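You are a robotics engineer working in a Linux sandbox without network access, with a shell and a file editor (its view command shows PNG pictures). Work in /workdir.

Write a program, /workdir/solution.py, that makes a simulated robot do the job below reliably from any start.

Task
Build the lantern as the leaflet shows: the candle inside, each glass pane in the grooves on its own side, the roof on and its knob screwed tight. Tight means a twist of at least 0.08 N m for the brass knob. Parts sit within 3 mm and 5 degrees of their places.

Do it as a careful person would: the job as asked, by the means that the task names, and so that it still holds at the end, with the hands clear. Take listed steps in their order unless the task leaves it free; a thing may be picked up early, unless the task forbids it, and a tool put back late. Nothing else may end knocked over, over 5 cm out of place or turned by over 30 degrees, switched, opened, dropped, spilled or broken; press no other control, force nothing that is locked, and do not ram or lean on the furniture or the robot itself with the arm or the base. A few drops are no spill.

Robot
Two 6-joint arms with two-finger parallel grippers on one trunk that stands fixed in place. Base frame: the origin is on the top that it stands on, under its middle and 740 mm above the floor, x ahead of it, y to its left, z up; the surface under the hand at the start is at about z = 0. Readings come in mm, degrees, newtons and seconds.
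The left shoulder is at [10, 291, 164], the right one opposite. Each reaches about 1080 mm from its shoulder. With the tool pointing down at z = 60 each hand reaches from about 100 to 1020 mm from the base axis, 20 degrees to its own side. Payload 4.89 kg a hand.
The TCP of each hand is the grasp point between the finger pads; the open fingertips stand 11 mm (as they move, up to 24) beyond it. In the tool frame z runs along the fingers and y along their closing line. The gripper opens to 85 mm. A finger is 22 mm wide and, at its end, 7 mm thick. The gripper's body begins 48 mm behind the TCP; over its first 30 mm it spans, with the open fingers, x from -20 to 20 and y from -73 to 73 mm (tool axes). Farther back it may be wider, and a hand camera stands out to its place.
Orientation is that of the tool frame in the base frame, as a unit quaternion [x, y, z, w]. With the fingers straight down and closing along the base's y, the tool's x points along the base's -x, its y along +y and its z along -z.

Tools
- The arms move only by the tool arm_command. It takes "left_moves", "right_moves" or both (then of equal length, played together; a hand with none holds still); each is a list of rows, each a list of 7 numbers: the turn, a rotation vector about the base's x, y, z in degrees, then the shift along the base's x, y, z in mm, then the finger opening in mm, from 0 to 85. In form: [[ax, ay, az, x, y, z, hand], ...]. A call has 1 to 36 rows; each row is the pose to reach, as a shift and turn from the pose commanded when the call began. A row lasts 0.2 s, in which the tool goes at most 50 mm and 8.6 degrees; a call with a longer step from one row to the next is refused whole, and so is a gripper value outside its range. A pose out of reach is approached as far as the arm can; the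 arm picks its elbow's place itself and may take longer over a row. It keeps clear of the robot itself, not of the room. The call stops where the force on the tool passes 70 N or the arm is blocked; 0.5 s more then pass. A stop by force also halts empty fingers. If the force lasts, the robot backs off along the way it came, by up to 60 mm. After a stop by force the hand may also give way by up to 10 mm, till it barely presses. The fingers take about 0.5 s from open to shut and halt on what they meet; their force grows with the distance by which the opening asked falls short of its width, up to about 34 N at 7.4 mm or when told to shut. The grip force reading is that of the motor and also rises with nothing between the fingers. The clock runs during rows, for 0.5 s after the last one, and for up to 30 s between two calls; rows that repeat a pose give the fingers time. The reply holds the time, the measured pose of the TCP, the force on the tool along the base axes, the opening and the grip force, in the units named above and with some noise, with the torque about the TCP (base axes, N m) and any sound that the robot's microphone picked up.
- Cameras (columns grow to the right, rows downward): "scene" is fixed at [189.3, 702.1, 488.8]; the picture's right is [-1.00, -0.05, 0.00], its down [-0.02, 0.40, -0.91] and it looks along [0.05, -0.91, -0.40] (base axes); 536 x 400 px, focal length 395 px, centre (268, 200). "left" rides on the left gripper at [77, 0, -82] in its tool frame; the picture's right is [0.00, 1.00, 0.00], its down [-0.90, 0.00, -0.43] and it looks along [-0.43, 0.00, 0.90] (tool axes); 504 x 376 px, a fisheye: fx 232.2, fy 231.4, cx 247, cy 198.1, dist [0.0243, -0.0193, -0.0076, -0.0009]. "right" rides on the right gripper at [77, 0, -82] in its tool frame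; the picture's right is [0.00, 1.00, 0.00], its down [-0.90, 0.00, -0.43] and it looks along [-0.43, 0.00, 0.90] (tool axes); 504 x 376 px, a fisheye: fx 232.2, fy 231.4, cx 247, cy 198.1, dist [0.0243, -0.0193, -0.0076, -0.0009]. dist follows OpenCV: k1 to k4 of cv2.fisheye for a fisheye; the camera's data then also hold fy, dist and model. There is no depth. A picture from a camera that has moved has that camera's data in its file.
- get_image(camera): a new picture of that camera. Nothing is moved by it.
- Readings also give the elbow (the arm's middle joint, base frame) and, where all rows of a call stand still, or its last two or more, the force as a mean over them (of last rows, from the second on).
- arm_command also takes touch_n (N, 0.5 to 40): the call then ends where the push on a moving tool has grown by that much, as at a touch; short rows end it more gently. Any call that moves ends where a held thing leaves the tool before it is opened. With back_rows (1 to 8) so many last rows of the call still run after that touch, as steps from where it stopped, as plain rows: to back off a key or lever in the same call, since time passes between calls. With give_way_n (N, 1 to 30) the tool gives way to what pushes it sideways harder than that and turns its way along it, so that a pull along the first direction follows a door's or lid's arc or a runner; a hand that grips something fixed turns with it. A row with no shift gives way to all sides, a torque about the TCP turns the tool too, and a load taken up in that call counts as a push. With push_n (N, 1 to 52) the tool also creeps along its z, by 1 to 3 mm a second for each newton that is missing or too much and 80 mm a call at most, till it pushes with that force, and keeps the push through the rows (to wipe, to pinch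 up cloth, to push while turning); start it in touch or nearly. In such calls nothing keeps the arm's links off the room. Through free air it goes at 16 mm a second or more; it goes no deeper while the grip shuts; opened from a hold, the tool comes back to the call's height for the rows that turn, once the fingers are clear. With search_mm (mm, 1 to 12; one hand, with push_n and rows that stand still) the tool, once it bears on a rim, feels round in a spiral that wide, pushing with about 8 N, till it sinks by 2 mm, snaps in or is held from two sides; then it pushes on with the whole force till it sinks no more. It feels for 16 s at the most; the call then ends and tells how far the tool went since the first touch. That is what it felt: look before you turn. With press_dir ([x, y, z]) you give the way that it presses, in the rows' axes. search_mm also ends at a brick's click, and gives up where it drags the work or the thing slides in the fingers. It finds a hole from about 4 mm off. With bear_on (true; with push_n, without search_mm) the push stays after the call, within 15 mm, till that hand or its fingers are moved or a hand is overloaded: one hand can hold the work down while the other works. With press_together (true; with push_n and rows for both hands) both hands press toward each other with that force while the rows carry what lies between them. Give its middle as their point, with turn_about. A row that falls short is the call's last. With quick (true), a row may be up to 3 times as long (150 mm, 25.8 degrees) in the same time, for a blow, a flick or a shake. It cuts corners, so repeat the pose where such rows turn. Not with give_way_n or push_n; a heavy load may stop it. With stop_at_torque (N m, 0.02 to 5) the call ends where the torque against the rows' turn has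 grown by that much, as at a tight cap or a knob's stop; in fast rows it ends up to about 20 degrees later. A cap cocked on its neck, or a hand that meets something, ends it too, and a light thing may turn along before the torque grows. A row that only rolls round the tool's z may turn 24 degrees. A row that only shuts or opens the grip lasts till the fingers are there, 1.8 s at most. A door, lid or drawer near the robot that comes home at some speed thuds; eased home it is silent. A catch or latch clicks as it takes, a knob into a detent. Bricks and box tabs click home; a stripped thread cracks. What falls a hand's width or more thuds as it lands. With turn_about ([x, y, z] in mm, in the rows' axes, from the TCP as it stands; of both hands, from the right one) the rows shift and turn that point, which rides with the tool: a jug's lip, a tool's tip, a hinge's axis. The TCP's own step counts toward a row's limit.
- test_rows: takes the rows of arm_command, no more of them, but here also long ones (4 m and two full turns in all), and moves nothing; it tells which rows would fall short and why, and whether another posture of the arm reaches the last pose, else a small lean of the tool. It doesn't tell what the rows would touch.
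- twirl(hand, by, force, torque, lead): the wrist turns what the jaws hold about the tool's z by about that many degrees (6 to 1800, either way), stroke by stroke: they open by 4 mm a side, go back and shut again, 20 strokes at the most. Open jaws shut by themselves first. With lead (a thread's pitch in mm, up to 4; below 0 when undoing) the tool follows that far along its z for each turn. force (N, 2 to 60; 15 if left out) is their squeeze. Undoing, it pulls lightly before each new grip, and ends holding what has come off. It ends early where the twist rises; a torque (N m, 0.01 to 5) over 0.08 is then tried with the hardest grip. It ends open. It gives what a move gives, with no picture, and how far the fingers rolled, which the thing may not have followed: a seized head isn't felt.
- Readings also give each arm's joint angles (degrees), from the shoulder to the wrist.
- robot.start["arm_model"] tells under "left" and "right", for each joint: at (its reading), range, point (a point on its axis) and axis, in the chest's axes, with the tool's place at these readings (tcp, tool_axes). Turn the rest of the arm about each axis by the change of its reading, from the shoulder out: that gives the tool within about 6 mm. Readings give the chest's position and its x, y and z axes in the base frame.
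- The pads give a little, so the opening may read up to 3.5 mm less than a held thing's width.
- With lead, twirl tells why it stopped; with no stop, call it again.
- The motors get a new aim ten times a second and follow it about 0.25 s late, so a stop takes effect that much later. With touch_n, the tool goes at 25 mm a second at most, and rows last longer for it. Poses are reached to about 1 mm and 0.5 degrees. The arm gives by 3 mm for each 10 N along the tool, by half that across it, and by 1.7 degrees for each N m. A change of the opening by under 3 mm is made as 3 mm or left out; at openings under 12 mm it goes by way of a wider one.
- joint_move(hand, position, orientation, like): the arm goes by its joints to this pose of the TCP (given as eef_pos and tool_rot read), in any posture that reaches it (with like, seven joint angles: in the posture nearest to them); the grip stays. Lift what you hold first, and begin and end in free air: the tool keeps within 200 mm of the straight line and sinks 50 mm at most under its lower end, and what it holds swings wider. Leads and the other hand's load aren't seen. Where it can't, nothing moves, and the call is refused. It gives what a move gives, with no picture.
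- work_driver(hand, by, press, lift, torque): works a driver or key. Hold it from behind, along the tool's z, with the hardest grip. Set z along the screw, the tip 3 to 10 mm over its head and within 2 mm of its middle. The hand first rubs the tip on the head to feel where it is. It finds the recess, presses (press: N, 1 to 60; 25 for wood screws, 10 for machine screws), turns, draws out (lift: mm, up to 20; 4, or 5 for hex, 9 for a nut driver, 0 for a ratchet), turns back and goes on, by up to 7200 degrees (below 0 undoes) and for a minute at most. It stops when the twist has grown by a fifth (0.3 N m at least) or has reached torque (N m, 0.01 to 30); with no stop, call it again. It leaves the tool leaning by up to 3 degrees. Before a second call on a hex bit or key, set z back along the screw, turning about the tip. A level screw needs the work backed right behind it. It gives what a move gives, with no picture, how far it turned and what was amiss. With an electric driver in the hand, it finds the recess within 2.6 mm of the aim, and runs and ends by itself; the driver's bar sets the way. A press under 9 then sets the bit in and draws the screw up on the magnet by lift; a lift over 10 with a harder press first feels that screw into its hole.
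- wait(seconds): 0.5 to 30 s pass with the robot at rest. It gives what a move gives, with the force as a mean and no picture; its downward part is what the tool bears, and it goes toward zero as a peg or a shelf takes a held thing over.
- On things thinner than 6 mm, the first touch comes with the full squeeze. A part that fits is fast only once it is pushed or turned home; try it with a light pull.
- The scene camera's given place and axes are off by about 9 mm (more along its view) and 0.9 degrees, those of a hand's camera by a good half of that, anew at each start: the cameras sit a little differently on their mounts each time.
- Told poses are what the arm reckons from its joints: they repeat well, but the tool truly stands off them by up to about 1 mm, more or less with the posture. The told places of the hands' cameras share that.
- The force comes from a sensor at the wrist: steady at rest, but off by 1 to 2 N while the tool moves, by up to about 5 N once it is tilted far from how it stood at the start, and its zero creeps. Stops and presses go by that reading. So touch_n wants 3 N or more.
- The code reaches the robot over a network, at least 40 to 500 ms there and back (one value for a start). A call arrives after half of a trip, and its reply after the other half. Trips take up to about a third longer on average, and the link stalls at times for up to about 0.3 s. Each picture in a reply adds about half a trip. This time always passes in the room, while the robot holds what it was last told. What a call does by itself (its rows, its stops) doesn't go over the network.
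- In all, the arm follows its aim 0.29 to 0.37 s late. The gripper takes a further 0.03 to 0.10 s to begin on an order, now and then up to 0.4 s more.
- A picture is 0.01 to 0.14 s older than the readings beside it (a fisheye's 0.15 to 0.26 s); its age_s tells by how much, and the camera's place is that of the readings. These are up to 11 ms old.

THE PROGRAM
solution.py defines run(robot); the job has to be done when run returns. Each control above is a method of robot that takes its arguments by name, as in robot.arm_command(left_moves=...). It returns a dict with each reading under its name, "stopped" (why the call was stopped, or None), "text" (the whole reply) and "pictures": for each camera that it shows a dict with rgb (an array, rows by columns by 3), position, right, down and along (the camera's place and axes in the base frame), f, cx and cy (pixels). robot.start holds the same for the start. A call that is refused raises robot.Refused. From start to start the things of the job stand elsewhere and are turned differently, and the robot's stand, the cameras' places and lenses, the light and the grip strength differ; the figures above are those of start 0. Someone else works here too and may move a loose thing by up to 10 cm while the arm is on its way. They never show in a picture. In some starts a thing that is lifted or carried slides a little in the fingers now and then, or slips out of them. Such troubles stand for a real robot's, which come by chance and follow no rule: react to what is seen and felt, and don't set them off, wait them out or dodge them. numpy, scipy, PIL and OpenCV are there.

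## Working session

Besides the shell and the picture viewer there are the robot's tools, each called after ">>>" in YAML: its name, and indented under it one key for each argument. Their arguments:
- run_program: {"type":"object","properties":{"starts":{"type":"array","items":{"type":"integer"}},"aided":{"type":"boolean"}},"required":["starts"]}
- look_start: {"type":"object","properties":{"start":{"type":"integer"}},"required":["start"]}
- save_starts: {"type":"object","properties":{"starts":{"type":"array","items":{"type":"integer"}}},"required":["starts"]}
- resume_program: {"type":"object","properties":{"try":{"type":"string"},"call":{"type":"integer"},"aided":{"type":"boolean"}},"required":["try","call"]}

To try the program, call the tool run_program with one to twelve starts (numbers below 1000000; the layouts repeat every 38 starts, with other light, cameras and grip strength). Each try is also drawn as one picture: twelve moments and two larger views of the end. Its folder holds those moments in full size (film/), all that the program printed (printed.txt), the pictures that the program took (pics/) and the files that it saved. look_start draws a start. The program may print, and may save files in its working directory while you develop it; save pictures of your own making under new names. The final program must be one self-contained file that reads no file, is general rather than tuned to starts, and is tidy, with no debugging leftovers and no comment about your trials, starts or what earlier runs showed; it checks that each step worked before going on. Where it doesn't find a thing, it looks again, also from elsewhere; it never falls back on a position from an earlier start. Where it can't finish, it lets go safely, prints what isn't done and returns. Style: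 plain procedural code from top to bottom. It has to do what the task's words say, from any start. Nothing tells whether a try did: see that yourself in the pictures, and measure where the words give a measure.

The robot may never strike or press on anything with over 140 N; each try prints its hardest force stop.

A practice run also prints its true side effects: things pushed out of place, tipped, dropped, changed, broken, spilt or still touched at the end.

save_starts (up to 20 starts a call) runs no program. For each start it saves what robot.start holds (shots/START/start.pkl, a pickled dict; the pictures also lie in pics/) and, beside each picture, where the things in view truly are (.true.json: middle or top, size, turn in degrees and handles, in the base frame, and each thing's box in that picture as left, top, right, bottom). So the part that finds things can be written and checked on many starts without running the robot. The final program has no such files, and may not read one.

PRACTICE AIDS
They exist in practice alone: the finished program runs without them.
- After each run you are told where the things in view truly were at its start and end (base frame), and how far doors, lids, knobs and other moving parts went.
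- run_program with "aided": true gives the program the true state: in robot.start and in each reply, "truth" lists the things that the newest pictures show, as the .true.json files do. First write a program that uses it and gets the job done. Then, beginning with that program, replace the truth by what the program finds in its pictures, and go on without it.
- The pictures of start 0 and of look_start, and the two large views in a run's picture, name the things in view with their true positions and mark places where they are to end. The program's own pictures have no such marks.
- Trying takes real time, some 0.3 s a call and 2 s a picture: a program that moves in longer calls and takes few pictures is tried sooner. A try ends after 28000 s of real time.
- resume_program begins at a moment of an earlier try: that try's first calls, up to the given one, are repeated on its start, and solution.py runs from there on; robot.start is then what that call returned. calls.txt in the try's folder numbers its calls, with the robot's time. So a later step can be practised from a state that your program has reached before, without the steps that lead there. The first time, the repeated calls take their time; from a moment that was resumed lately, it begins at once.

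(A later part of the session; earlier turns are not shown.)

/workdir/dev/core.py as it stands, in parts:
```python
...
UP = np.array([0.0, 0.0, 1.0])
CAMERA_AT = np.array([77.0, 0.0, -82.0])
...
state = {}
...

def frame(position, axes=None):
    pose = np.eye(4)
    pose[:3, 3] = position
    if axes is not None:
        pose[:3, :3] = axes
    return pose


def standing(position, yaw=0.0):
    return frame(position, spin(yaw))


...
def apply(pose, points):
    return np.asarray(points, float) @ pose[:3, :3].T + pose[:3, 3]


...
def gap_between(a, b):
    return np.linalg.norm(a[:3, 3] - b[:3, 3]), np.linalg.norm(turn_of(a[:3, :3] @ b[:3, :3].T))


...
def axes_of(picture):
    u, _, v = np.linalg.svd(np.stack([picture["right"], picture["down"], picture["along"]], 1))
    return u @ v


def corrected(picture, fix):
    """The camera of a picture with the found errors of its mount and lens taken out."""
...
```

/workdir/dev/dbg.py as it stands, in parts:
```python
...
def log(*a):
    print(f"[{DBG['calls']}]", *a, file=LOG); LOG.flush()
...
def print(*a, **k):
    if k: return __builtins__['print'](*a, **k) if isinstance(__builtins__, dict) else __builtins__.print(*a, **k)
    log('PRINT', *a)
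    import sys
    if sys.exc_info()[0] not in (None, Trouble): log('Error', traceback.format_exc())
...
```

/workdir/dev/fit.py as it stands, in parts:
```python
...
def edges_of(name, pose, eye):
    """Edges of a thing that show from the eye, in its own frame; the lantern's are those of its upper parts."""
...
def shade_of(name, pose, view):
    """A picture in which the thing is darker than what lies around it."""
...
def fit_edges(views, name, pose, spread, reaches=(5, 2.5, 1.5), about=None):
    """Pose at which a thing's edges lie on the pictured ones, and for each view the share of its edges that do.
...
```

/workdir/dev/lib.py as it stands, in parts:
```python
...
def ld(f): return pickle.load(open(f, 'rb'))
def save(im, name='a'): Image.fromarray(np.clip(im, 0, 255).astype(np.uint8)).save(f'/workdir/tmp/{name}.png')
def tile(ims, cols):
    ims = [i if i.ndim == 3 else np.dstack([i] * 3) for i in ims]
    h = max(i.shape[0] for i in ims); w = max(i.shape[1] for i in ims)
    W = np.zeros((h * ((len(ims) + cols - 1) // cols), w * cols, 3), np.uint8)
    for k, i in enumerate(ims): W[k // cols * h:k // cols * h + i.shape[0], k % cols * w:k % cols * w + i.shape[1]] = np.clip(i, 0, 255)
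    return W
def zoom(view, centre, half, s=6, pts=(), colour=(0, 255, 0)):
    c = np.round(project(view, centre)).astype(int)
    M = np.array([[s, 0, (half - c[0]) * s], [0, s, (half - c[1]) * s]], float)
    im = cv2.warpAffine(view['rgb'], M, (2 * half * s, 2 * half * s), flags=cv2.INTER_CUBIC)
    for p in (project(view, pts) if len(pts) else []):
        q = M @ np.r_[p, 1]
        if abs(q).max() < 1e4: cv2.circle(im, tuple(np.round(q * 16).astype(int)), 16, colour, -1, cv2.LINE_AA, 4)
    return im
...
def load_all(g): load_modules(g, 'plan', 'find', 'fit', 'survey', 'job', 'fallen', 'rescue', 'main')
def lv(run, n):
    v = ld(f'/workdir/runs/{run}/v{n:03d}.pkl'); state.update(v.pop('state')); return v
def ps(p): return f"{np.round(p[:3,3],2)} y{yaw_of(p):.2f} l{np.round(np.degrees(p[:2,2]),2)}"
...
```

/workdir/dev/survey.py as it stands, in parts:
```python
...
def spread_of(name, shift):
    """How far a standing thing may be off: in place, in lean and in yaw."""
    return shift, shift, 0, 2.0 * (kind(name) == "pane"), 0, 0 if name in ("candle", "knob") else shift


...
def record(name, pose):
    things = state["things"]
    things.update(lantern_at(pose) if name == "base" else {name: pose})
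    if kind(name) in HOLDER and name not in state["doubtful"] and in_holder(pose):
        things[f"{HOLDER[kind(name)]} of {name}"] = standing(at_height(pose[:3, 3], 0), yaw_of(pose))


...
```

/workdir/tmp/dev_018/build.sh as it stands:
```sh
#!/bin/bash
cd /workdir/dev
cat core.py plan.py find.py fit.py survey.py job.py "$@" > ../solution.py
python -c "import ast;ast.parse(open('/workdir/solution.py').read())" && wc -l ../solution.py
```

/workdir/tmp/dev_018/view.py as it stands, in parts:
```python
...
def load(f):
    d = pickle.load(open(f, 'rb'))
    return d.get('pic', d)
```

View /workdir/tmp/a.png

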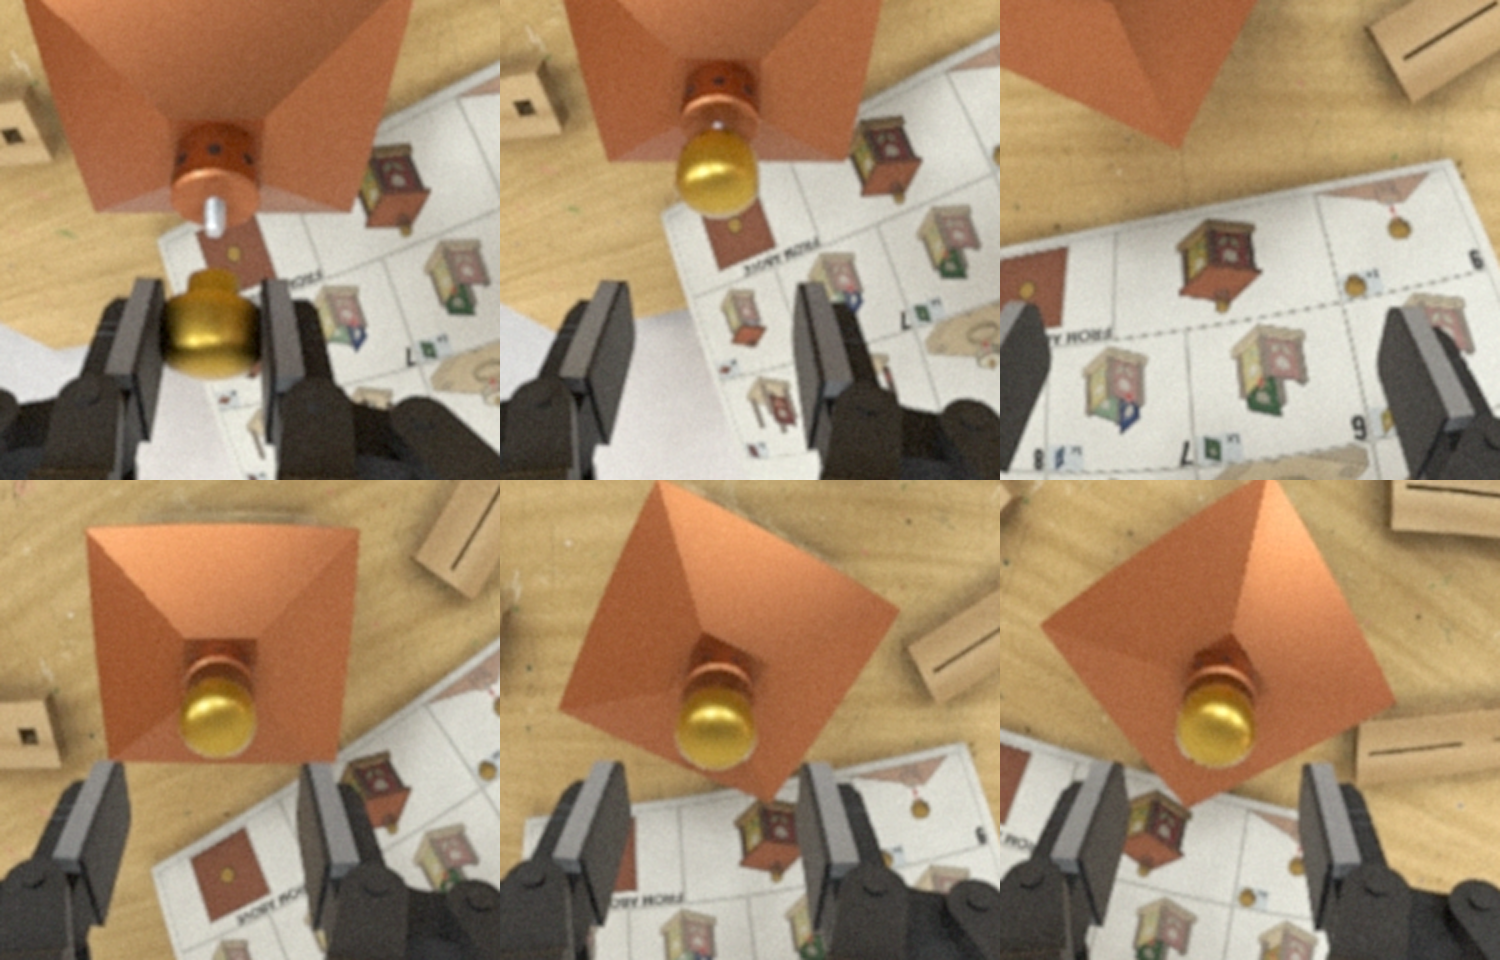

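```bash
cd /workdir/dev; grep -E "shows knob" -B1 ../runs/067_start311/log.txt | cut -c1-170 | head; ls ../runs/067_start311/state* | tr '\n' ' '; cat > t.py <<'E'
from lib import *
load_all(globals())
import re
def cleanview(run,n,hand,gap):
    pic=json.load(open(f'/workdir/runs/{run}/pics/{n}_{hand}.json'))
    pic={k:(np.array(v) if isinstance(v,list) else v) for k,v in pic.items()}
    pic['rgb']=np.array(Image.open(f'/workdir/runs/{run}/pics/{n}_{hand}.png').convert('RGB'))
    ax=axes_of(pic)@state[hand]['mount']; tool=frame(pic['position']-ax@CAMERA_AT,ax)
    return {**corrected(pic,state[hand]['fix']),'tool':tool,'gap':gap,'load':{}}
last=max(int(re.findall(r'state(\d+)',f)[0]) for f in glob.glob('/workdir/runs/067_start311/state*'))
state.update(ld(f'/workdir/runs/067_start311/state{last}.pkl'))
v=cleanview('066_start311','516','left',42.6)
b=fit_edges([v],'base',state['things']['base'],spread_of('base',2))
print(ps(b[0]),b[1]); record('base',b[0])
ims=[]
for z in (184,186,188):
    p=state['things']['knob']=state['things']['base']@standing(z*UP)
    for sp,re_ in ((spread_of('knob',2),(3,1.5)),((2,2,2,0,0,0),(3,1.5)),((2,2,2,0,0,0),(5,2.5,1.5)),((2,2,2,5,5,0),(5,2.5,1.5))):
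        f,s=fit_edges([v],'knob',p,sp,re_); print(z,sp,ps(f),s)
    e=edges_of('knob',p,v['pose'][:3,3]); ims.append(zoom(v,apply(p,13*UP),35,7,apply(p,e[:,0])))
sh=shade_of('knob',p,v); ims.append(zoom({**v,'rgb':np.dstack([np.clip(200+sh*130,0,255).astype(np.uint8)]*3)},apply(p,13*UP),35,7))
save(tile(ims,4))
E
PYTHONPATH=.:$PYTHONPATH python t.py; grep -h "shows knob" -B1 ../runs/06[0157]_start*/log.txt | grep "fit knob" | sed -E 's/.*q\[([0-9.]+) *\].*/\1/' | sort -n | head -12 | tr '\n' ' '
```

```text
[504]   fit knob v[84] s2 q[0.59] d[ 1.42 -1.09  0.  ] r[0. 0. 0.] [357.25 -17.75 184.  ] y-177.12 l[0. 0.] | err [-1.7  2.2 -0. ] yaw 0.0 tilt 0
[504]   shows knob True False
--
[508]   fit knob v[85] s2 q[0.72] d[0.42 0.66 0.  ] r[0. 0. 0.] [358.1  -18.93 184.  ] y-177.16 l[0. 0.] | err [-0.9  1.1 -0. ] yaw 0.0 tilt 0
[508]   shows knob True False
--
[522]   fit knob v[86] s2 q[0.72] d[0.78 0.28 0.  ] r[ 0.  0. -0.] [357.38 -17.8  181.5 ] y-177.59 l[0. 0.] | err [-1.6  1.2 -0.5] yaw 0.0 tilt 0
[522]   shows knob True False
--
[530]   fit knob v[87] s2 q[0.87] d[0.6  0.39 0.  ] r[ 0.  0. -0.] [357.27 -17.98 179.  ] y-177.99 l[0. 0.] | err [-0.7  1.  -0. ] yaw 0.0 tilt 0
../runs/067_start311/state105.pkl ../runs/067_start311/state146.pkl ../runs/067_start311/state187.pkl ../runs/067_start311/state221.pkl ../runs/067_start311/state263.pkl ../runs/067_start311/state305.pkl ../runs/067_start311/state345.pkl ../runs/067_start311/state387.pkl ../runs/067_start311/state429.pkl ../runs/067_start311/state467.pkl ../runs/067_start311/state68.pkl [356.22 -18.02   0.  ] y62.96 l[0. 0.] [0.71]
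184 (2, 2, 0, 0.0, 0, 0) [354.6  -17.21 184.  ] y62.96 l[0. 0.] [0.58]
184 (2, 2, 2, 0, 0, 0) [357.01 -18.8  181.09] y62.96 l[0. 0.] [0.8]
184 (2, 2, 2, 0, 0, 0) [356.8  -18.76 181.1 ] y62.96 l[0. 0.] [0.84]
184 (2, 2, 2, 5, 5, 0) [355.74 -18.97 180.98] y63.06 l[5.07 0.2 ] [0.84]
186 (2, 2, 0, 0.0, 0, 0) [354.55 -18.26 186.  ] y62.96 l[0. 0.] [0.27]
186 (2, 2, 2, 0, 0, 0) [356.83 -18.62 182.17] y62.96 l[0. 0.] [0.39]
186 (2, 2, 2, 0, 0, 0) [356.18 -18.37 181.72] y62.96 l[0. 0.] [0.86]
186 (2, 2, 2, 5, 5, 0) [355.19 -18.75 181.52] y63.07 l[5.24 0.52] [0.81]
188 (2, 2, 0, 0.0, 0, 0) [355.35 -17.43 188.  ] y62.96 l[0. 0.] [0.28]
188 (2, 2, 2, 0, 0, 0) [356.63 -18.41 186.57] y62.96 l[0. 0.] [0.28]
188 (2, 2, 2, 0, 0, 0) [357.21 -18.85 185.12] y62.96 l[0. 0.] [0.28]
188 (2, 2, 2, 5, 5, 0) [357.01 -16.1  185.2 ] y62.67 l[-0.45 -9.38] [0.35]
0.52 0.59 0.59 0.6 0.6 0.62 0.62 0.65 0.65 0.65 0.66 0.66 
```

View /workdir/tmp/a.png

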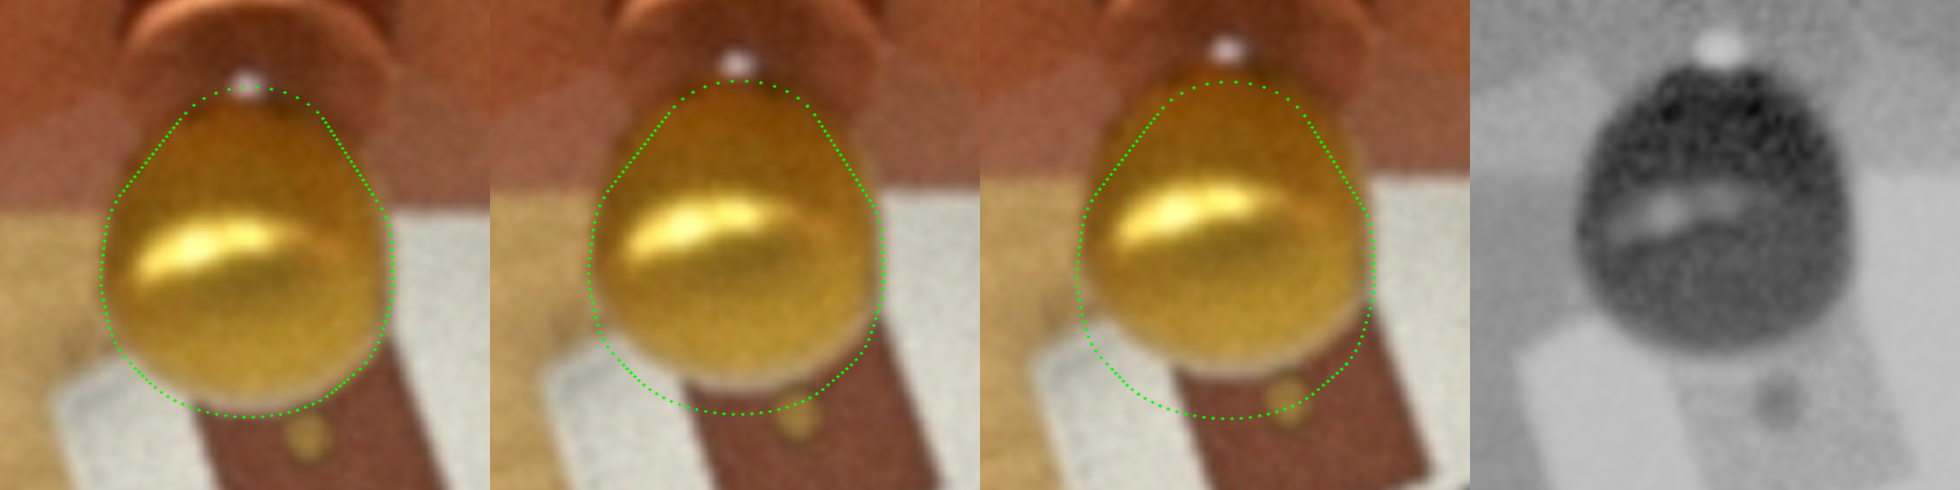

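```bash
cd /workdir/dev; cat > t2.py <<'E'
from lib import *
load_all(globals())
import re
res={'pos':[],'neg':[]}
for run in sorted(glob.glob('/workdir/runs/06[57]_start*')):
    try: L=open(run+'/log.txt').read().split('\n')
    except: continue
    for i,l in enumerate(L):
        m=re.search(r'shows (knob|roof) True',l)
        if not m: continue
        n=int(re.search(r'v\[(\d+)\]',L[i-1]).group(1)); v=lv(run.split('/')[-1],n)
        T=state['things']
        if m.group(1)=='roof': T['knob']=T['base']@standing(184*UP)
        p=T['knob']; out=[]
        for sp,re_ in ((spread_of('knob',2),(3,1.5)),(spread_of('knob',2),(5,2.5,1.5)),((2,2,1.5,0,0,0),(5,2.5,1.5))):
            f,s=fit_edges([v],'knob',p,sp,re_); out+=[s[0],gap_between(f,p)[0]]
        res['pos' if m.group(1)=='knob' else 'neg'].append(out)
for k,r in res.items():
    r=np.array(r); print(k,len(r)); print(np.percentile(r,[0,5,50,95,100],axis=0))
E
PYTHONPATH=.:$PYTHONPATH python t2.py; cd ..; python - <<'E'
import json,glob
for s,lo,hi in ((310,330,480),(306,395,480)):
  print(s)
  for f in sorted(glob.glob(f'/workdir/runs/066_start{s}/pics/*.json')):
    n=int(f.split('/')[-1][:3])
    if lo<=n<=hi:
        d=json.load(open(f)); print(' ',f.split('/')[-1][:-5], [round(x) for x in d['position']],end=';')
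  print()
E
```

```text
pos 56
[[0.59 0.06 0.57 0.06 0.69 0.93]
 [0.68 0.13 0.68 0.13 0.72 1.36]
 [0.83 0.76 0.82 0.76 0.88 1.86]
 [0.93 1.75 0.93 1.74 0.96 2.29]
 [0.96 2.25 0.96 2.25 0.99 2.37]]
neg 14
[[0.   0.   0.   0.   0.   0.  ]
 [0.   0.   0.   0.   0.   0.  ]
 [0.   0.   0.   0.   0.   0.  ]
 [0.05 0.19 0.19 3.18 0.2  2.92]
 [0.15 0.53 0.19 3.21 0.22 3.04]]
310
  331_left [232, -80, 343];  345_left [278, -146, 270];  349_left [357, 295, 270];  353_left [296, 261, 234];  358_left [154, 1, 412];  363_left [254, 281, 393];  367_left [384, 281, 432];  371_left [343, 41, 432];  377_right [153, -1, 411];  382_right [253, -281, 391];  386_right [383, -281, 431];  390_right [343, -41, 431];  395_right [349, 389, 269];  399_right [276, 410, 233];  404_right [84, 11, 411];  408_right [184, -268, 391];  412_right [314, -268, 431];  416_right [274, -29, 431];  423_left [85, -11, 413];  427_left [185, 269, 392];  431_left [315, 269, 432];  435_left [275, 29, 432];  440_left [343, 391, 270];  444_left [278, 412, 234];  450_left [279, 411, 182];  456_left [268, 0, 338];  460_left [260, 66, 341];  467_left [357, 103, 241];  471_left [260, 67, 345];
306
  401_right [321, -25, 292];  405_right [252, 0, 293];  424_right [246, 81, 225];  428_right [218, 92, 270];  432_right [266, 44, 234];  438_right [266, 44, 182];  445_right [366, -6, 338];  449_right [330, 52, 340];  462_right [253, 47, 270];  468_left [142, -159, 269];  472_left [107, -222, 189];  478_left [107, -220, 138];
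```

```bash
cd /workdir; ls; ls dev; wc -l dev/*.py; cat dev/build.sh; grep -n "def shows" -A32 dev/job.py
```

```text
dev
pics
runs
shots
solution.py
start0
tmp
base.py
build.sh
cal0.py
cal1.py
cal2.py
cal3.py
cal4.py
col.py
core.py
dbg.py
e1.py
e2.py
e3.py
e4.py
e5.py
e6.py
e7.py
e8.py
ed.py
ends.py
ends2.py
ev.py
fallen.py
feas.py
feas2.py
find.py
fit.py
fl.py
geo.py
geo2.py
job.py
kn.py
lib.py
main.py
mc.py
mkends.py
mkends2.py
mkpc.py
mont.py
pc.py
pecks.sh
pl.py
pl2.py
plan.py
pm.py
prep.py
res.py
rescue.py
rs.sh
rsum.sh
s.sh
seg.sh
slides.py
sum.sh
survey.py
t.py
t2.py
t3.py
t4.py
t5.py
t6.py
t7.py
t8.py
tfind.py
tmp_edit.py
view.py
x.py
xdrop.py
y.py
z.py
    45 dev/base.py
    80 dev/cal0.py
    15 dev/cal1.py
    26 dev/cal2.py
    28 dev/cal3.py
    26 dev/cal4.py
    45 dev/col.py
   339 dev/core.py
   104 dev/dbg.py
    56 dev/e1.py
    78 dev/e2.py
    55 dev/e3.py
    23 dev/e4.py
    26 dev/e5.py
    26 dev/e6.py
    31 dev/e7.py
    23 dev/e8.py
    12 dev/ed.py
    29 dev/ends.py
    21 dev/ends2.py
    42 dev/ev.py
   192 dev/fallen.py
    60 dev/feas.py
    32 dev/feas2.py
    92 dev/find.py
   216 dev/fit.py
    17 dev/fl.py
    26 dev/geo.py
    22 dev/geo2.py
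   419 dev/job.py
    21 dev/kn.py
    45 dev/lib.py
    94 dev/main.py
    32 dev/mc.py
    29 dev/mkends.py
    22 dev/mkends2.py
    12 dev/mkpc.py
    11 dev/mont.py
    11 dev/pc.py
    48 dev/pl.py
    45 dev/pl2.py
   179 dev/plan.py
    28 dev/pm.py
    12 dev/prep.py
     6 dev/res.py
   239 dev/rescue.py
    24 dev/slides.py
   140 dev/survey.py
    22 dev/t.py
    19 dev/t2.py
   199 dev/t3.py
     5 dev/t4.py
    12 dev/t5.py
     7 dev/t6.py
    10 dev/t7.py
    25 dev/t8.py
    21 dev/tfind.py
    25 dev/tmp_edit.py
    18 dev/view.py
    12 dev/x.py
    21 dev/xdrop.py
     8 dev/y.py
     9 dev/z.py
  3617 total
#!/bin/bash
cd /workdir/dev
cat core.py plan.py find.py fit.py survey.py job.py fallen.py rescue.py main.py "$@" > ../solution.py
python -c "import ast;ast.parse(open('/workdir/solution.py').read())" && wc -l ../solution.py
351:def shows(name, pose, view):
352-    """Whether the picture shows the part at the pose: a pane by its colour, any other part by its edges."""
353-    if kind(name) == "pane":
354-        points = apply(pose, lattice([-28, -14, 0, 14, 28], [0], [40, 70, 98]))
355-        seen = votes([view], points[None], blocks(state["things"], [name]))
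356-        return seen[..., COLOURS.index(COLOUR_OF[name])].mean() > 0.12
357-    found, share = fit_edges([view], name, pose, spread_of(name, 2), (3, 1.5))
358-    return share[0] > 0.45 and gap_between(found, pose)[0] < 5
359-
360-
361-def confirm(hand, name, place, above):
362-    """Look at the part's place from above it, at a pane's from beside that, and count the part in if it is there."""
363-    things = state["things"]
364-    things[name] = things["base"] @ place
365-    if kind(name) == "pane":
366-        above = roomiest(hand, sorted([level_shift(above, 0, y) for y in (65, -65)],
367-                                      key=lambda pose: -gap_between(pose, things["base"])[0]))
368-    travel(hand, above)
369-    if not shows(name, things[name], look(hand)):
370-        raise Trouble(f"the {name} is not to be seen in its place")
371-    state["built"][name] = place
372-
373-
374-def put(hand):
375-    """Carry the held part to the lantern, feel it into its place, let go and see that it has stayed there."""
376-    things, held = state["things"], state[hand]["held"]
377-    name = held["name"]
378-    place = best_place(hand, name, held["grip"], places_of(name))[1]
379-    back = -150 if name == "roof" else -60
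380-    for search in SEARCHES:
381-        centre = frame(things["base"][:3, 3], (things["base"] @ place @ held["grip"])[:3, :3])
382-        shifts = ((back, 0), (back, 60), (back, -60), (0, back), (0, -back), (0, 0))
383-        travel(hand, roomiest(hand, [level_shift(centre, x, y) for x, y in shifts]))
```

```bash
cd /workdir/dev; cat core.py plan.py
```

```text
"""Build the glass lantern in the leaflet's order: candle, four posts, the red, yellow, green and blue pane, roof, knob.

The hand cameras are calibrated on the table's grain and find the parts by colour and outline. Each part is
gripped from above, felt into its place and looked at there; a part that was moved or has fallen is found anew.
Lengths are in mm and angles in degrees. A pose is a 4 x 4 matrix; that of a part stands at the middle of its foot.
"""
from itertools import product

import cv2
import numpy as np
from scipy.ndimage import gaussian_filter1d
from scipy.optimize import least_squares
from scipy.spatial.transform import Rotation

HANDS = ("left", "right")
SIDE = {"left": 1, "right": -1}
OTHER = {"left": "right", "right": "left"}
DOWN = np.diag([-1.0, 1.0, -1.0])
UP = np.array([0.0, 0.0, 1.0])
CAMERA_AT = np.array([77.0, 0.0, -82.0])

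PANES = ("red pane", "yellow pane", "green pane", "blue pane")
POSTS = ("post 1", "post 2", "post 3", "post 4")
PARTS = ("candle", *POSTS, *PANES, "roof", "knob")
COLOURS = ("red", "yellow", "green", "blue", "white", "dark", "walnut", "copper", "brass", "wood")
COLOUR_OF = {"candle": "white", **dict.fromkeys(POSTS, "walnut"), **dict(zip(PANES, COLOURS)),
             "roof": "copper", "knob": "brass"}

# What is known of the robot and the table; begin() fills it in.
state = {}


class Trouble(Exception):
    """A step did not work out."""


# ---------------------------------------------------------------- geometry

def vec(*values):
    return np.array(values, float)


def at_height(point, z):
    return vec(point[0], point[1], z)


def wrap(angle, period=360.0):
    return (angle + period / 2) % period - period / 2


def turn(rotvec):
    return Rotation.from_rotvec(rotvec, degrees=True).as_matrix()


def turn_of(matrix):
    return Rotation.from_matrix(matrix).as_rotvec(degrees=True)


def spin(yaw):
    return turn([0.0, 0.0, yaw])


def heading(direction):
    return float(np.degrees(np.arctan2(direction[1], direction[0])))


def frame(position, axes=None):
    pose = np.eye(4)
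    pose[:3, 3] = position
    if axes is not None:
        pose[:3, :3] = axes
    return pose


def standing(position, yaw=0.0):
    return frame(position, spin(yaw))


def pointing_down(position, yaw):
    return frame(position, spin(yaw) @ DOWN)


def shifted(pose, shift):
    return frame(pose[:3, 3] + shift, pose[:3, :3])


def moved(pose, about, shift, rotvec):
    """The pose, shifted along and turned about the axes of another frame."""
    return about @ frame(shift, turn(rotvec)) @ np.linalg.inv(about) @ pose


def at_level(pose, z):
    return frame(at_height(pose[:3, 3], z), pose[:3, :3])


def raised(pose, z):
    """The pose, lifted to the height z if it is below it."""
    return at_level(pose, max(z, pose[2, 3]))


def apply(pose, points):
    return np.asarray(points, float) @ pose[:3, :3].T + pose[:3, 3]


def ring(radius, z, count=8, first=0.0):
    angles = np.radians(first + 360 * np.arange(count) / count)
    return np.stack([radius * np.cos(angles), radius * np.sin(angles), np.full(count, float(z))], 1)


def lattice(*axes):
    return np.array(list(product(*axes)), float)


def yaw_of(pose):
    return heading(pose[:3, 0])


def lean_of(pose):
    return float(np.degrees(np.arccos(min(1.0, abs(pose[2, 2])))))


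SOCKETS = [standing(spin(yaw) @ vec(-45, -45, 4), yaw) for yaw in (0, 90, 180, 270)]


def gap_between(a, b):
    return np.linalg.norm(a[:3, 3] - b[:3, 3]), np.linalg.norm(turn_of(a[:3, :3] @ b[:3, :3].T))


# ---------------------------------------------------------------- moving the arms

def order(method, **arguments):
    try:
        state["reply"] = getattr(state["robot"], method)(**arguments)
    except state["robot"].Refused as refusal:
        raise Trouble(f"the robot refused a move: {refusal}")
    return state["reply"]


def reading(hand, name):
    return np.array(state["reply"][hand + "_" + name], float)


def tool_pose(hand):
    return frame(reading(hand, "eef_pos"), Rotation.from_quat(reading(hand, "tool_rot")).as_matrix())


def row_to(aim, pose, gap):
    rotation = turn_of(pose[:3, :3] @ aim[:3, :3].T)
    return [float(v) for v in (*rotation, *(pose[:3, 3] - aim[:3, 3]), gap)]


def steps_between(a, b, step, swing=8.0):
    rotation = turn_of(b[:3, :3] @ a[:3, :3].T)
    shift = b[:3, 3] - a[:3, 3]
    count = max(1, int(np.ceil(max(np.linalg.norm(shift) / step, np.linalg.norm(rotation) / swing))))
    return [frame(a[:3, 3] + shift * k / count, turn(rotation * k / count) @ a[:3, :3])
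            for k in range(1, count + 1)]


def move(hand, *poses, gap=None, step=40.0, rest=1, **options):
    """Take the tool through the poses in straight lines; returns why it stopped, or None."""
    arm = state[hand]
    arm["gap"] = arm["gap"] if gap is None else gap
    path = [arm["aim"]]
    for pose in poses or [arm["aim"]]:
        path += steps_between(path[-1], pose, step)
    path = path[1:] + [path[-1]] * rest
    for first in range(0, len(path), 36):
        part = path[first:first + 36]
        rows = [row_to(arm["aim"], pose, arm["gap"]) for pose in part]
        reply = order("arm_command", **{hand + "_moves": rows}, **options)
        off, twist = gap_between(tool_pose(hand), part[-1])
        short = off > 6 or twist > 3
        if reply["stopped"] or short:
            arm["aim"] = tool_pose(hand)
            return reply["stopped"] or "it fell short"
        arm["aim"] = part[-1]
    return None


def go(hand, *poses, **options):
    reason = move(hand, *poses, **options)
    if reason:
        raise Trouble(f"the {hand} arm stopped: {reason}")


# ---------------------------------------------------------------- cameras

def axes_of(picture):
    u, _, v = np.linalg.svd(np.stack([picture["right"], picture["down"], picture["along"]], 1))
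    return u @ v


def corrected(picture, fix):
    """The camera of a picture with the found errors of its mount and lens taken out."""
    return {"rgb": picture["rgb"], "picture": picture,
            "pose": frame(picture["position"], axes_of(picture)) @ frame(fix[:3], turn(fix[3:6])),
            "focal": vec(picture["f"], picture["fy"]) * (1 + fix[6] / 100),
            "centre": vec(picture["cx"], picture["cy"]) + fix[7:9],
            "dist": np.asarray(picture["dist"], float) + [fix[9] / 100, 0, 0, 0]}


def project(view, points):
    local = (np.asarray(points, float) - view["pose"][:3, 3]) @ view["pose"][:3, :3]
    radius = np.hypot(local[..., 0], local[..., 1]) + 1e-9
    angle = np.arctan2(radius, local[..., 2])
    bent = angle * np.polyval([*view["dist"][::-1], 1], np.minimum(angle, 1.35) ** 2)
    return view["centre"] + view["focal"] * local[..., :2] * (bent / radius)[..., None]


def rays(view, pixels):
    flat = (np.asarray(pixels, float) - view["centre"]) / view["focal"]
    bent = np.linalg.norm(flat, axis=-1) + 1e-9
    angle = bent
    for _ in range(5):
        angle = bent / np.polyval([*view["dist"][::-1], 1], np.minimum(angle, 1.35) ** 2)
    local = np.concatenate([flat * (np.sin(angle) / bent)[..., None], np.cos(angle)[..., None]], -1)
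    return local @ view["pose"][:3, :3].T


def on_level(view, pixels, z):
    origin, way = view["pose"][:3, 3], rays(view, pixels)
    return origin + way * ((z - origin[2]) / np.minimum(way[..., 2], -1e-3))[..., None]


def sample(image, pixels, smooth=cv2.INTER_LINEAR):
    pixels = np.asarray(pixels, np.float32)
    return cv2.remap(image, pixels[..., 0], pixels[..., 1], smooth)


def level_grid(centre, half, pitch, z):
    xs, ys = (middle + np.arange(-reach, reach + pitch / 2, pitch) for middle, reach in zip(centre, half * np.ones(2)))
    return np.stack(np.broadcast_arrays(xs[None, :], ys[:, None], float(z)), -1)


def unhidden(view, points, screens=()):
    """Which points lie in the picture, clear of the hand's own fingers and of the given blocks."""
    pixels = project(view, points)
    height, width = view["rgb"].shape[:2]
    inside = (np.abs(pixels - [width / 2, height / 2]) < [width / 2 - 4, height / 2 - 4]).all(-1)
    inside &= np.linalg.norm(pixels - [width / 2, height / 2], axis=-1) < 0.48 * width
    to_tool = np.linalg.inv(view["tool"])
    eye, local = apply(to_tool, view["pose"][:3, 3]), apply(to_tool, points)
    tips = 26 - 13 * (view["gap"] / 85) ** 2
    for x in (12.0, 0.0, -12.0):
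        share = (eye[0] - x) / np.maximum(eye[0] - local[..., 0], 1e-6)
        cut = eye + (local - eye) * share[..., None]
        fingers = (np.abs(cut[..., 1]) > view["gap"] / 2 - 1) & (np.abs(cut[..., 1]) < 75) & (cut[..., 2] < tips)
        inside &= ~((share < 1) & (fingers | (cut[..., 2] < -40)))
    for pose, (x, y, low, high) in screens:
        eye = (view["pose"][:3, 3] - pose[:3, 3]) @ pose[:3, :3]
        way = (points - view["pose"][:3, 3]) @ pose[:3, :3] + 1e-9
        near, far = (vec(-x, -y, low) + 0.5 - eye) / way, (vec(x, y, high) - 0.5 - eye) / way
        enter, leave = np.minimum(near, far).max(-1), np.maximum(near, far).min(-1)
        inside &= ~((enter < np.minimum(leave, 1)) & (leave > 0))
    return inside


def look(hand):
    order("wait", seconds=0.5)
    picture = state["robot"].get_image(camera=hand)["pictures"][hand]
    tool = frame(reading(hand, "eef_pos"), axes_of(picture) @ state[hand]["mount"])
    view = corrected({**picture, "position": apply(tool, CAMERA_AT)}, state[hand]["fix"])
    held = state[hand]["held"]
    load = {held["name"]: tool @ np.linalg.inv(held["grip"])} if held else {}
    return {**view, "tool": tool, "gap": float(reading(hand, "finger_gap")), "load": load}


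def table_grain(view, grid):
    """The table's fine markings as seen from above, and where they can be trusted."""
    rgb = view["rgb"].astype(np.float32)
    woody = ((rgb[..., 0] > 60) & (rgb[..., 0] > 1.2 * rgb[..., 2])).astype(np.uint8)
    woody = cv2.erode(cv2.morphologyEx(woody, cv2.MORPH_CLOSE, np.ones((5, 5))), np.ones((5, 5)))
    pixels = project(view, grid)
    grain = sample(np.log(rgb.mean(2) + 8), pixels, cv2.INTER_CUBIC)
    offset = grid - view["pose"][:3, 3]
    steep = np.hypot(offset[..., 0], offset[..., 1]) < -1.15 * offset[..., 2]
    usable = sample(woody, pixels, cv2.INTER_NEAREST) * steep
    return cv2.GaussianBlur(grain, (0, 0), 1) - cv2.GaussianBlur(grain, (0, 0), 4), usable


def match_grain(first, second, grid, reach):
    """Pairs of table points at which two top views show the same marking."""
    half = 14
    rim = half + reach + 1
    usable = np.zeros_like(first[1])
    usable[rim:-rim, rim:-rim] = cv2.erode(first[1] & second[1], np.ones((33, 33)))[rim:-rim, rim:-rim]
    corners = cv2.goodFeaturesToTrack(first[0], 250, 0.003, 14, mask=usable, blockSize=9)
    pairs = []
    for x, y in [] if corners is None else corners[:, 0].astype(int):
        window = second[0][y - rim + 1:y + rim, x - rim + 1:x + rim]
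        score = cv2.matchTemplate(window, first[0][y - half:y + half + 1, x - half:x + half + 1], cv2.TM_CCOEFF_NORMED)
        _, best, _, (i, j) = cv2.minMaxLoc(score)
        if best < 0.7 or min(i, j) == 0 or max(i, j) == 2 * reach:
            continue
        s = score[j - 1:j + 2, i - 1:i + 2]
        skew = (s[2, 2] + s[0, 0] - s[2, 0] - s[0, 2]) / 4
        curve = np.array([[s[1, 0] + s[1, 2] - 2 * best, skew], [skew, s[0, 1] + s[2, 1] - 2 * best]])
        if np.linalg.eigvalsh(curve)[1] < -0.03:
            slide = vec(i, j) - reach - np.linalg.solve(curve, [(s[1, 2] - s[1, 0]) / 2, (s[2, 1] - s[0, 1]) / 2])
            pairs.append([grid[y, x], grid[y, x] + vec(*slide, 0)])
    return np.array(pairs).reshape(-1, 2, 3)


def calibrate(views):
    """Errors of a hand camera's mount and lens, from views of the table that have to agree.

    Also returns at how many points the views agree that were taken with the hand turned differently.
    """
    spread = vec(3, 3, 6, 0.6, 0.6, 0.6, 3, 3, 3, 3, 0.15, 0.15)
    grid = level_grid(np.mean([view["tool"][:3, 3] for view in views], 0), 330, 1.0, 0)

    def adjusted(fix):
        result = [corrected(view["picture"], fix) for view in views]
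        for new, view in zip(result, views):
            pivot = view["tool"][:3, 3]
            new["pose"] = frame(pivot, turn([fix[10], fix[11], 0])) @ frame(-pivot) @ new["pose"]
        return result

    def misfit(fix):
        cameras = adjusted(fix)
        apart = np.concatenate([(on_level(cameras[i], a, 0) - on_level(cameras[j], b, 0))[:, :2].ravel()
                                for i, j, a, b in links])
        return np.r_[np.sign(apart) * np.sqrt(np.log1p((apart / scatter) ** 2)), 3 * fix / spread]

    fix = np.zeros(12)
    for reach, scatter in ((50, 5.0), (8, 1.5), (4, 0.6), (2, 0.3)):
        cameras = adjusted(fix)
        grains = [table_grain(camera, grid) for camera in cameras]
        links = []
        for j in range(len(views)):
            for i in range(j):
                pairs = match_grain(grains[i], grains[j], grid, reach)
                links.append((i, j, project(cameras[i], pairs[:, 0]), project(cameras[j], pairs[:, 1])))
        solved = least_squares(misfit, fix, x_scale=spread, max_nfev=25)
        fix = solved.x
    turned = np.concatenate([np.full(len(a), gap_between(views[i]["tool"], views[j]["tool"])[1] > 45)
                             for i, j, a, _ in links])
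    return fix, int((turned & (np.abs(solved.fun[:-12]).reshape(-1, 2) < 1).all(1)).sum())

# ---------------------------------------------------------------- keeping clear

# Blocks around each kind of thing: half its length, half its width, its lowest and its highest z.
BLOCKS = {"base": [(60, 60, 0, 22)], "candle": [(17, 17, 0, 33)], "knob": [(12, 12, 0, 26)],
          "roof": [(60, 60, 0, 14), (35, 35, 0, 26), (13, 13, 0, 64)], "post": [(8, 8, 0, 130)],
          "pane": [(41, 2, 0, 108)], "rack": [(32, 32, 0, 22)], "tray": [(57, 30, 0, 20)],
          "leaflet": [(210, 165, -130, 0)]}
# The camera stand between the arms: its plate, its pole and its round foot.
STAND = [(frame([0, 0, 0]), (76, 27, 60, 112)), (frame([0, 0, 100], turn([0, -15, 0])), (22, 15, 0, 800)),
         *((standing([0, 0, 0], yaw), (49, 20, 0, 60)) for yaw in (0, 45, 90, 135))]


def kind(name):
    return "pane" if name in PANES else name.split()[0]


def arm_points(hand, poses):
    """Shoulder, elbow, wrist points and sideways direction for tool poses, and how far inside its range the arm is."""
    side, shoulder = SIDE[hand], state[hand]["shoulder"]
    along = poses[:, :3, 2]
    wrist = poses[:, :3, 3] - 242 * along
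    offset = wrist - shoulder
    radius = np.hypot(offset[:, 0], offset[:, 1])
    azimuth = np.arctan2(offset[:, 1], offset[:, 0]) + side * np.arcsin(np.minimum(1, 134 / radius))
    ahead = np.stack([np.cos(azimuth), np.sin(azimuth), 0 * azimuth], 1)
    inward = side * np.cross(ahead, UP)
    link = side * np.cross(inward, along)
    bent = np.linalg.norm(link, axis=1)
    link /= bent[:, None] + 1e-9
    forearm = wrist - 100 * link - 134 * inward
    span = np.linalg.norm(forearm - shoulder, axis=1)
    rise = np.arctan2(forearm[:, 2] - shoulder[2], ((forearm - shoulder) * ahead).sum(1))
    rise += np.arccos(np.clip((span ** 2 + 425 ** 2 - 392 ** 2) / (850 * span), -1, 1))
    elbow = shoulder + 425 * (np.cos(rise)[:, None] * ahead + np.sin(rise)[:, None] * UP)
    roll = np.degrees(np.arccos(np.clip(-(poses[:, :3, 0] * link).sum(1), -1, 1)))
    slack = np.min([radius - 155, 812 - span, span - 150, 3 * (171 - roll), 200 * (bent - 0.55),
                    3 * (110 - np.degrees(np.abs(azimuth)))], 0)
    return shoulder + 0 * elbow, elbow, forearm, wrist, inward, slack


def beads(a, b, radius, count):
    """Spheres (x, y, z, radius) strung from a to b."""
    centres = np.stack([a + (b - a) * t for t in np.linspace(0, 1, count)], -2)
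    return np.concatenate([centres, np.full(centres.shape[:-1] + (1,), float(radius))], -1)


def hand_spheres(gap):
    tips = 24 - 13 * (gap / 85) ** 2
    spheres = [(0, 0, -122, 40), (0, 0, -160, 42), (0, 0, -200, 42), (80, 0, -88, 27), (52, 0, -120, 20), (0, 0, -70, 22)]
    spheres += [(-44, y, -96, 20) for y in (-18, 0, 18)]
    for side in (-1, 1):
        spheres += [(x, side * (gap / 2 + 5), tips - 6, 6) for x in (-6, 6)]
        spheres += [(x, side * (gap / 2 + 8), tips - 18, 8) for x in (-4, 4)]
        spheres += [(0, side * (gap / 2 + 12), -18, 14), (0, side * (gap / 4 + 33), -45, 19), (0, side * 45, -72, 22),
                    (0, side * 22, -85, 24)]
    return np.array(spheres, float)


def arm_spheres(hand, poses, gap, load=()):
    """Spheres around the shoulder, the rest of the arm and the hand with its load, and the arm's slack."""
    shoulder, elbow, forearm, wrist, inward, slack = arm_points(hand, poses)
    upper = np.concatenate([beads(shoulder - 120 * UP, shoulder, 68, 4),
                            beads(shoulder + 55 * inward, shoulder + 165 * inward, 62, 4),
                            beads(shoulder + 138 * inward, elbow + 138 * inward, 54, 9)], 1)
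    lower = np.concatenate([beads(elbow + 20 * inward, elbow + 150 * inward, 58, 3), beads(elbow, forearm, 46, 9),
                            beads(forearm, forearm + 134 * inward, 46, 4), beads(forearm + 134 * inward, wrist, 46, 3)], 1)
    pieces = [hand_spheres(gap)] + ([np.array(load)] if len(load) else [])
    tool = np.concatenate([np.broadcast_to(piece, (len(poses), *piece.shape[-2:])) for piece in pieces], 1)
    tool[..., :3] = np.einsum("nij,nkj->nki", poses[:, :3, :3], tool[..., :3]) + poses[:, None, :3, 3]
    return upper, lower, tool, slack


def blocks(things, without=()):
    return [(pose, size) for name, pose in things.items() if name not in without for size in BLOCKS[kind(name)]]


def from_blocks(spheres, listed):
    """Least distance of each row of spheres from the blocks."""
    least = np.full(spheres.shape[:-1], np.inf)
    for pose, (x, y, low, high) in listed:
        local = (spheres[..., :3] - pose[:3, 3]) @ pose[:3, :3] - [0, 0, (low + high) / 2]
        least = np.minimum(least, np.linalg.norm(np.maximum(np.abs(local) - [x, y, (high - low) / 2], 0), axis=-1))
    return (least - spheres[..., 3]).min(-1)


def from_spheres(a, b):
    apart = np.linalg.norm(a[:, :, None, :3] - b[:, None, :, :3], axis=-1)
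    return (apart - a[:, :, None, 3] - b[:, None, :, 3]).min((1, 2))


def clearance(hand, poses, gap, without=(), load=()):
    """How much room is left at each pose; below zero it is out of reach or touches something."""
    upper, lower, tool, slack = arm_spheres(hand, np.array(poses), gap, load)
    other = state[OTHER[hand]]
    pose, opening, margin = (other["aim"], other["gap"], 0) if other["held"] else (parked(OTHER[hand]), 85, 20)
    neighbour = np.concatenate(arm_spheres(OTHER[hand], pose[None], opening)[:3], 1)
    arm = np.concatenate([upper[:, 4:], lower], 1)
    bulk = np.concatenate([lower, tool[:, tool[0, :, 3] > 10]], 1)
    return np.min([slack, (bulk[..., 2] - bulk[..., 3]).min(1), from_blocks(arm, blocks(state["things"]) + STAND) - 4,
                   from_blocks(tool, blocks(state["things"], without) + STAND),
                   from_spheres(tool, upper) - 18, from_spheres(np.concatenate([arm, tool], 1), neighbour) - margin], 0)


def corners_of(listed):
    """The corners of blocks and the middles of their upper and lower edges."""
    return np.concatenate([apply(pose, lattice([-x, 0, x], [-y, 0, y], [low, high])) for pose, (x, y, low, high) in listed])


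def load_spheres(name, grip):
    corners = corners_of(blocks({name: np.linalg.inv(grip)}))
    return np.c_[corners, np.full(len(corners), 5.0)]


def hang_of(pose, load):
    """How far the fingers or their load reach below the tool."""
    return max([26.0] + [-(pose[:3, :3] @ sphere[:3])[2] for sphere in load])


def travel_height(hang):
    """Height of the tool at which what hangs below it passes over all the parts."""
    return corners_of(blocks(state["things"], ["leaflet"]) + STAND[:1])[:, 2].max() + 28 + hang


def load_of(hand):
    held = state[hand]["held"]
    return load_spheres(held["name"], held["grip"]) if held else ()


def swing(start, goal, vias, extra):
    """Poses along straight legs, the tool turning about the vertical the short way plus extra degrees."""
    angle = wrap(heading(goal[:3, 1]) - heading(start[:3, 1])) + extra
    rest = turn_of(spin(-angle) @ goal[:3, :3] @ start[:3, :3].T)
    corners = np.array([start[:3, 3], *vias, goal[:3, 3]])
    marks = np.r_[0, np.cumsum(np.linalg.norm(np.diff(corners, axis=0), axis=1) + 1e-6)]
    count = 1 + int(max(marks[-1] / 38, (abs(angle) + np.linalg.norm(rest)) / 7.5))
    return [frame([np.interp(t * marks[-1], marks, corners[:, k]) for k in range(3)],
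                  spin(angle * t) @ turn(rest * t) @ start[:3, :3]) for t in np.linspace(0, 1, count + 1)]


def travel(hand, goal, gap=None):
    """Go up, over everything and down to the goal by the route that leaves most room, or else by the parking place."""
    arm = state[hand]
    if gap_between(goal, parked(hand))[0] > 10:
        make_way_for(hand)
    if np.linalg.norm((goal - arm["aim"])[:2, 3]) < 6 and gap_between(goal, arm["aim"])[1] < 5:
        return go(hand, goal, gap=gap)
    load = load_of(hand)
    level = travel_height(max(hang_of(arm["aim"], load), hang_of(goal, load)))
    detours = [(320, 0), (280, 120), (330, -150), (430, 150)] * vec(1, SIDE[hand])
    sidesteps = [(end[0, 3], end[1, 3] + 110 * np.sign(end[1, 3])) for end in (arm["aim"], goal) if end[0, 3] < 60]
    routes = []
    for height in (level, level + 70, level + 150):
        for vias in ([], *([via] for via in (*detours, *sidesteps))):
            for extra in (0, 360, -360):
                path = swing(raised(arm["aim"], height), raised(goal, height), [at_height(v, height) for v in vias], extra)
                room = clearance(hand, path, max(arm["gap"], gap or 0), load=load)
                cost = 0.05 * len(path) + 0.01 * (height - level) + 0.1 * np.maximum(-room, 0).sum()
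                routes.append((min(room.min(), 15) - cost, room, path))
        if max(route[1].min() for route in routes) > 8:
            break
    _, room, path = max(routes, key=lambda route: route[0])
    if room.min() < min(-6, max(-16, min(room[0], room[-1]) - 2)):
        if any(gap_between(end, parked(hand))[0] < 10 for end in (arm["aim"], goal)):
            raise Trouble(f"no free way for the {hand} arm")
        travel(hand, parked(hand))
        return travel(hand, goal, gap)
    go(hand, path[0], rest=0)
    go(hand, *path[1:], goal, gap=gap)


def parked(hand):
    return pointing_down([190, 170 * SIDE[hand], 640], 0)


def make_way_for(hand):
    other = OTHER[hand]
    if not state[other]["held"] and gap_between(state[other]["aim"], parked(other))[0] > 10:
        travel(other, parked(other))
```

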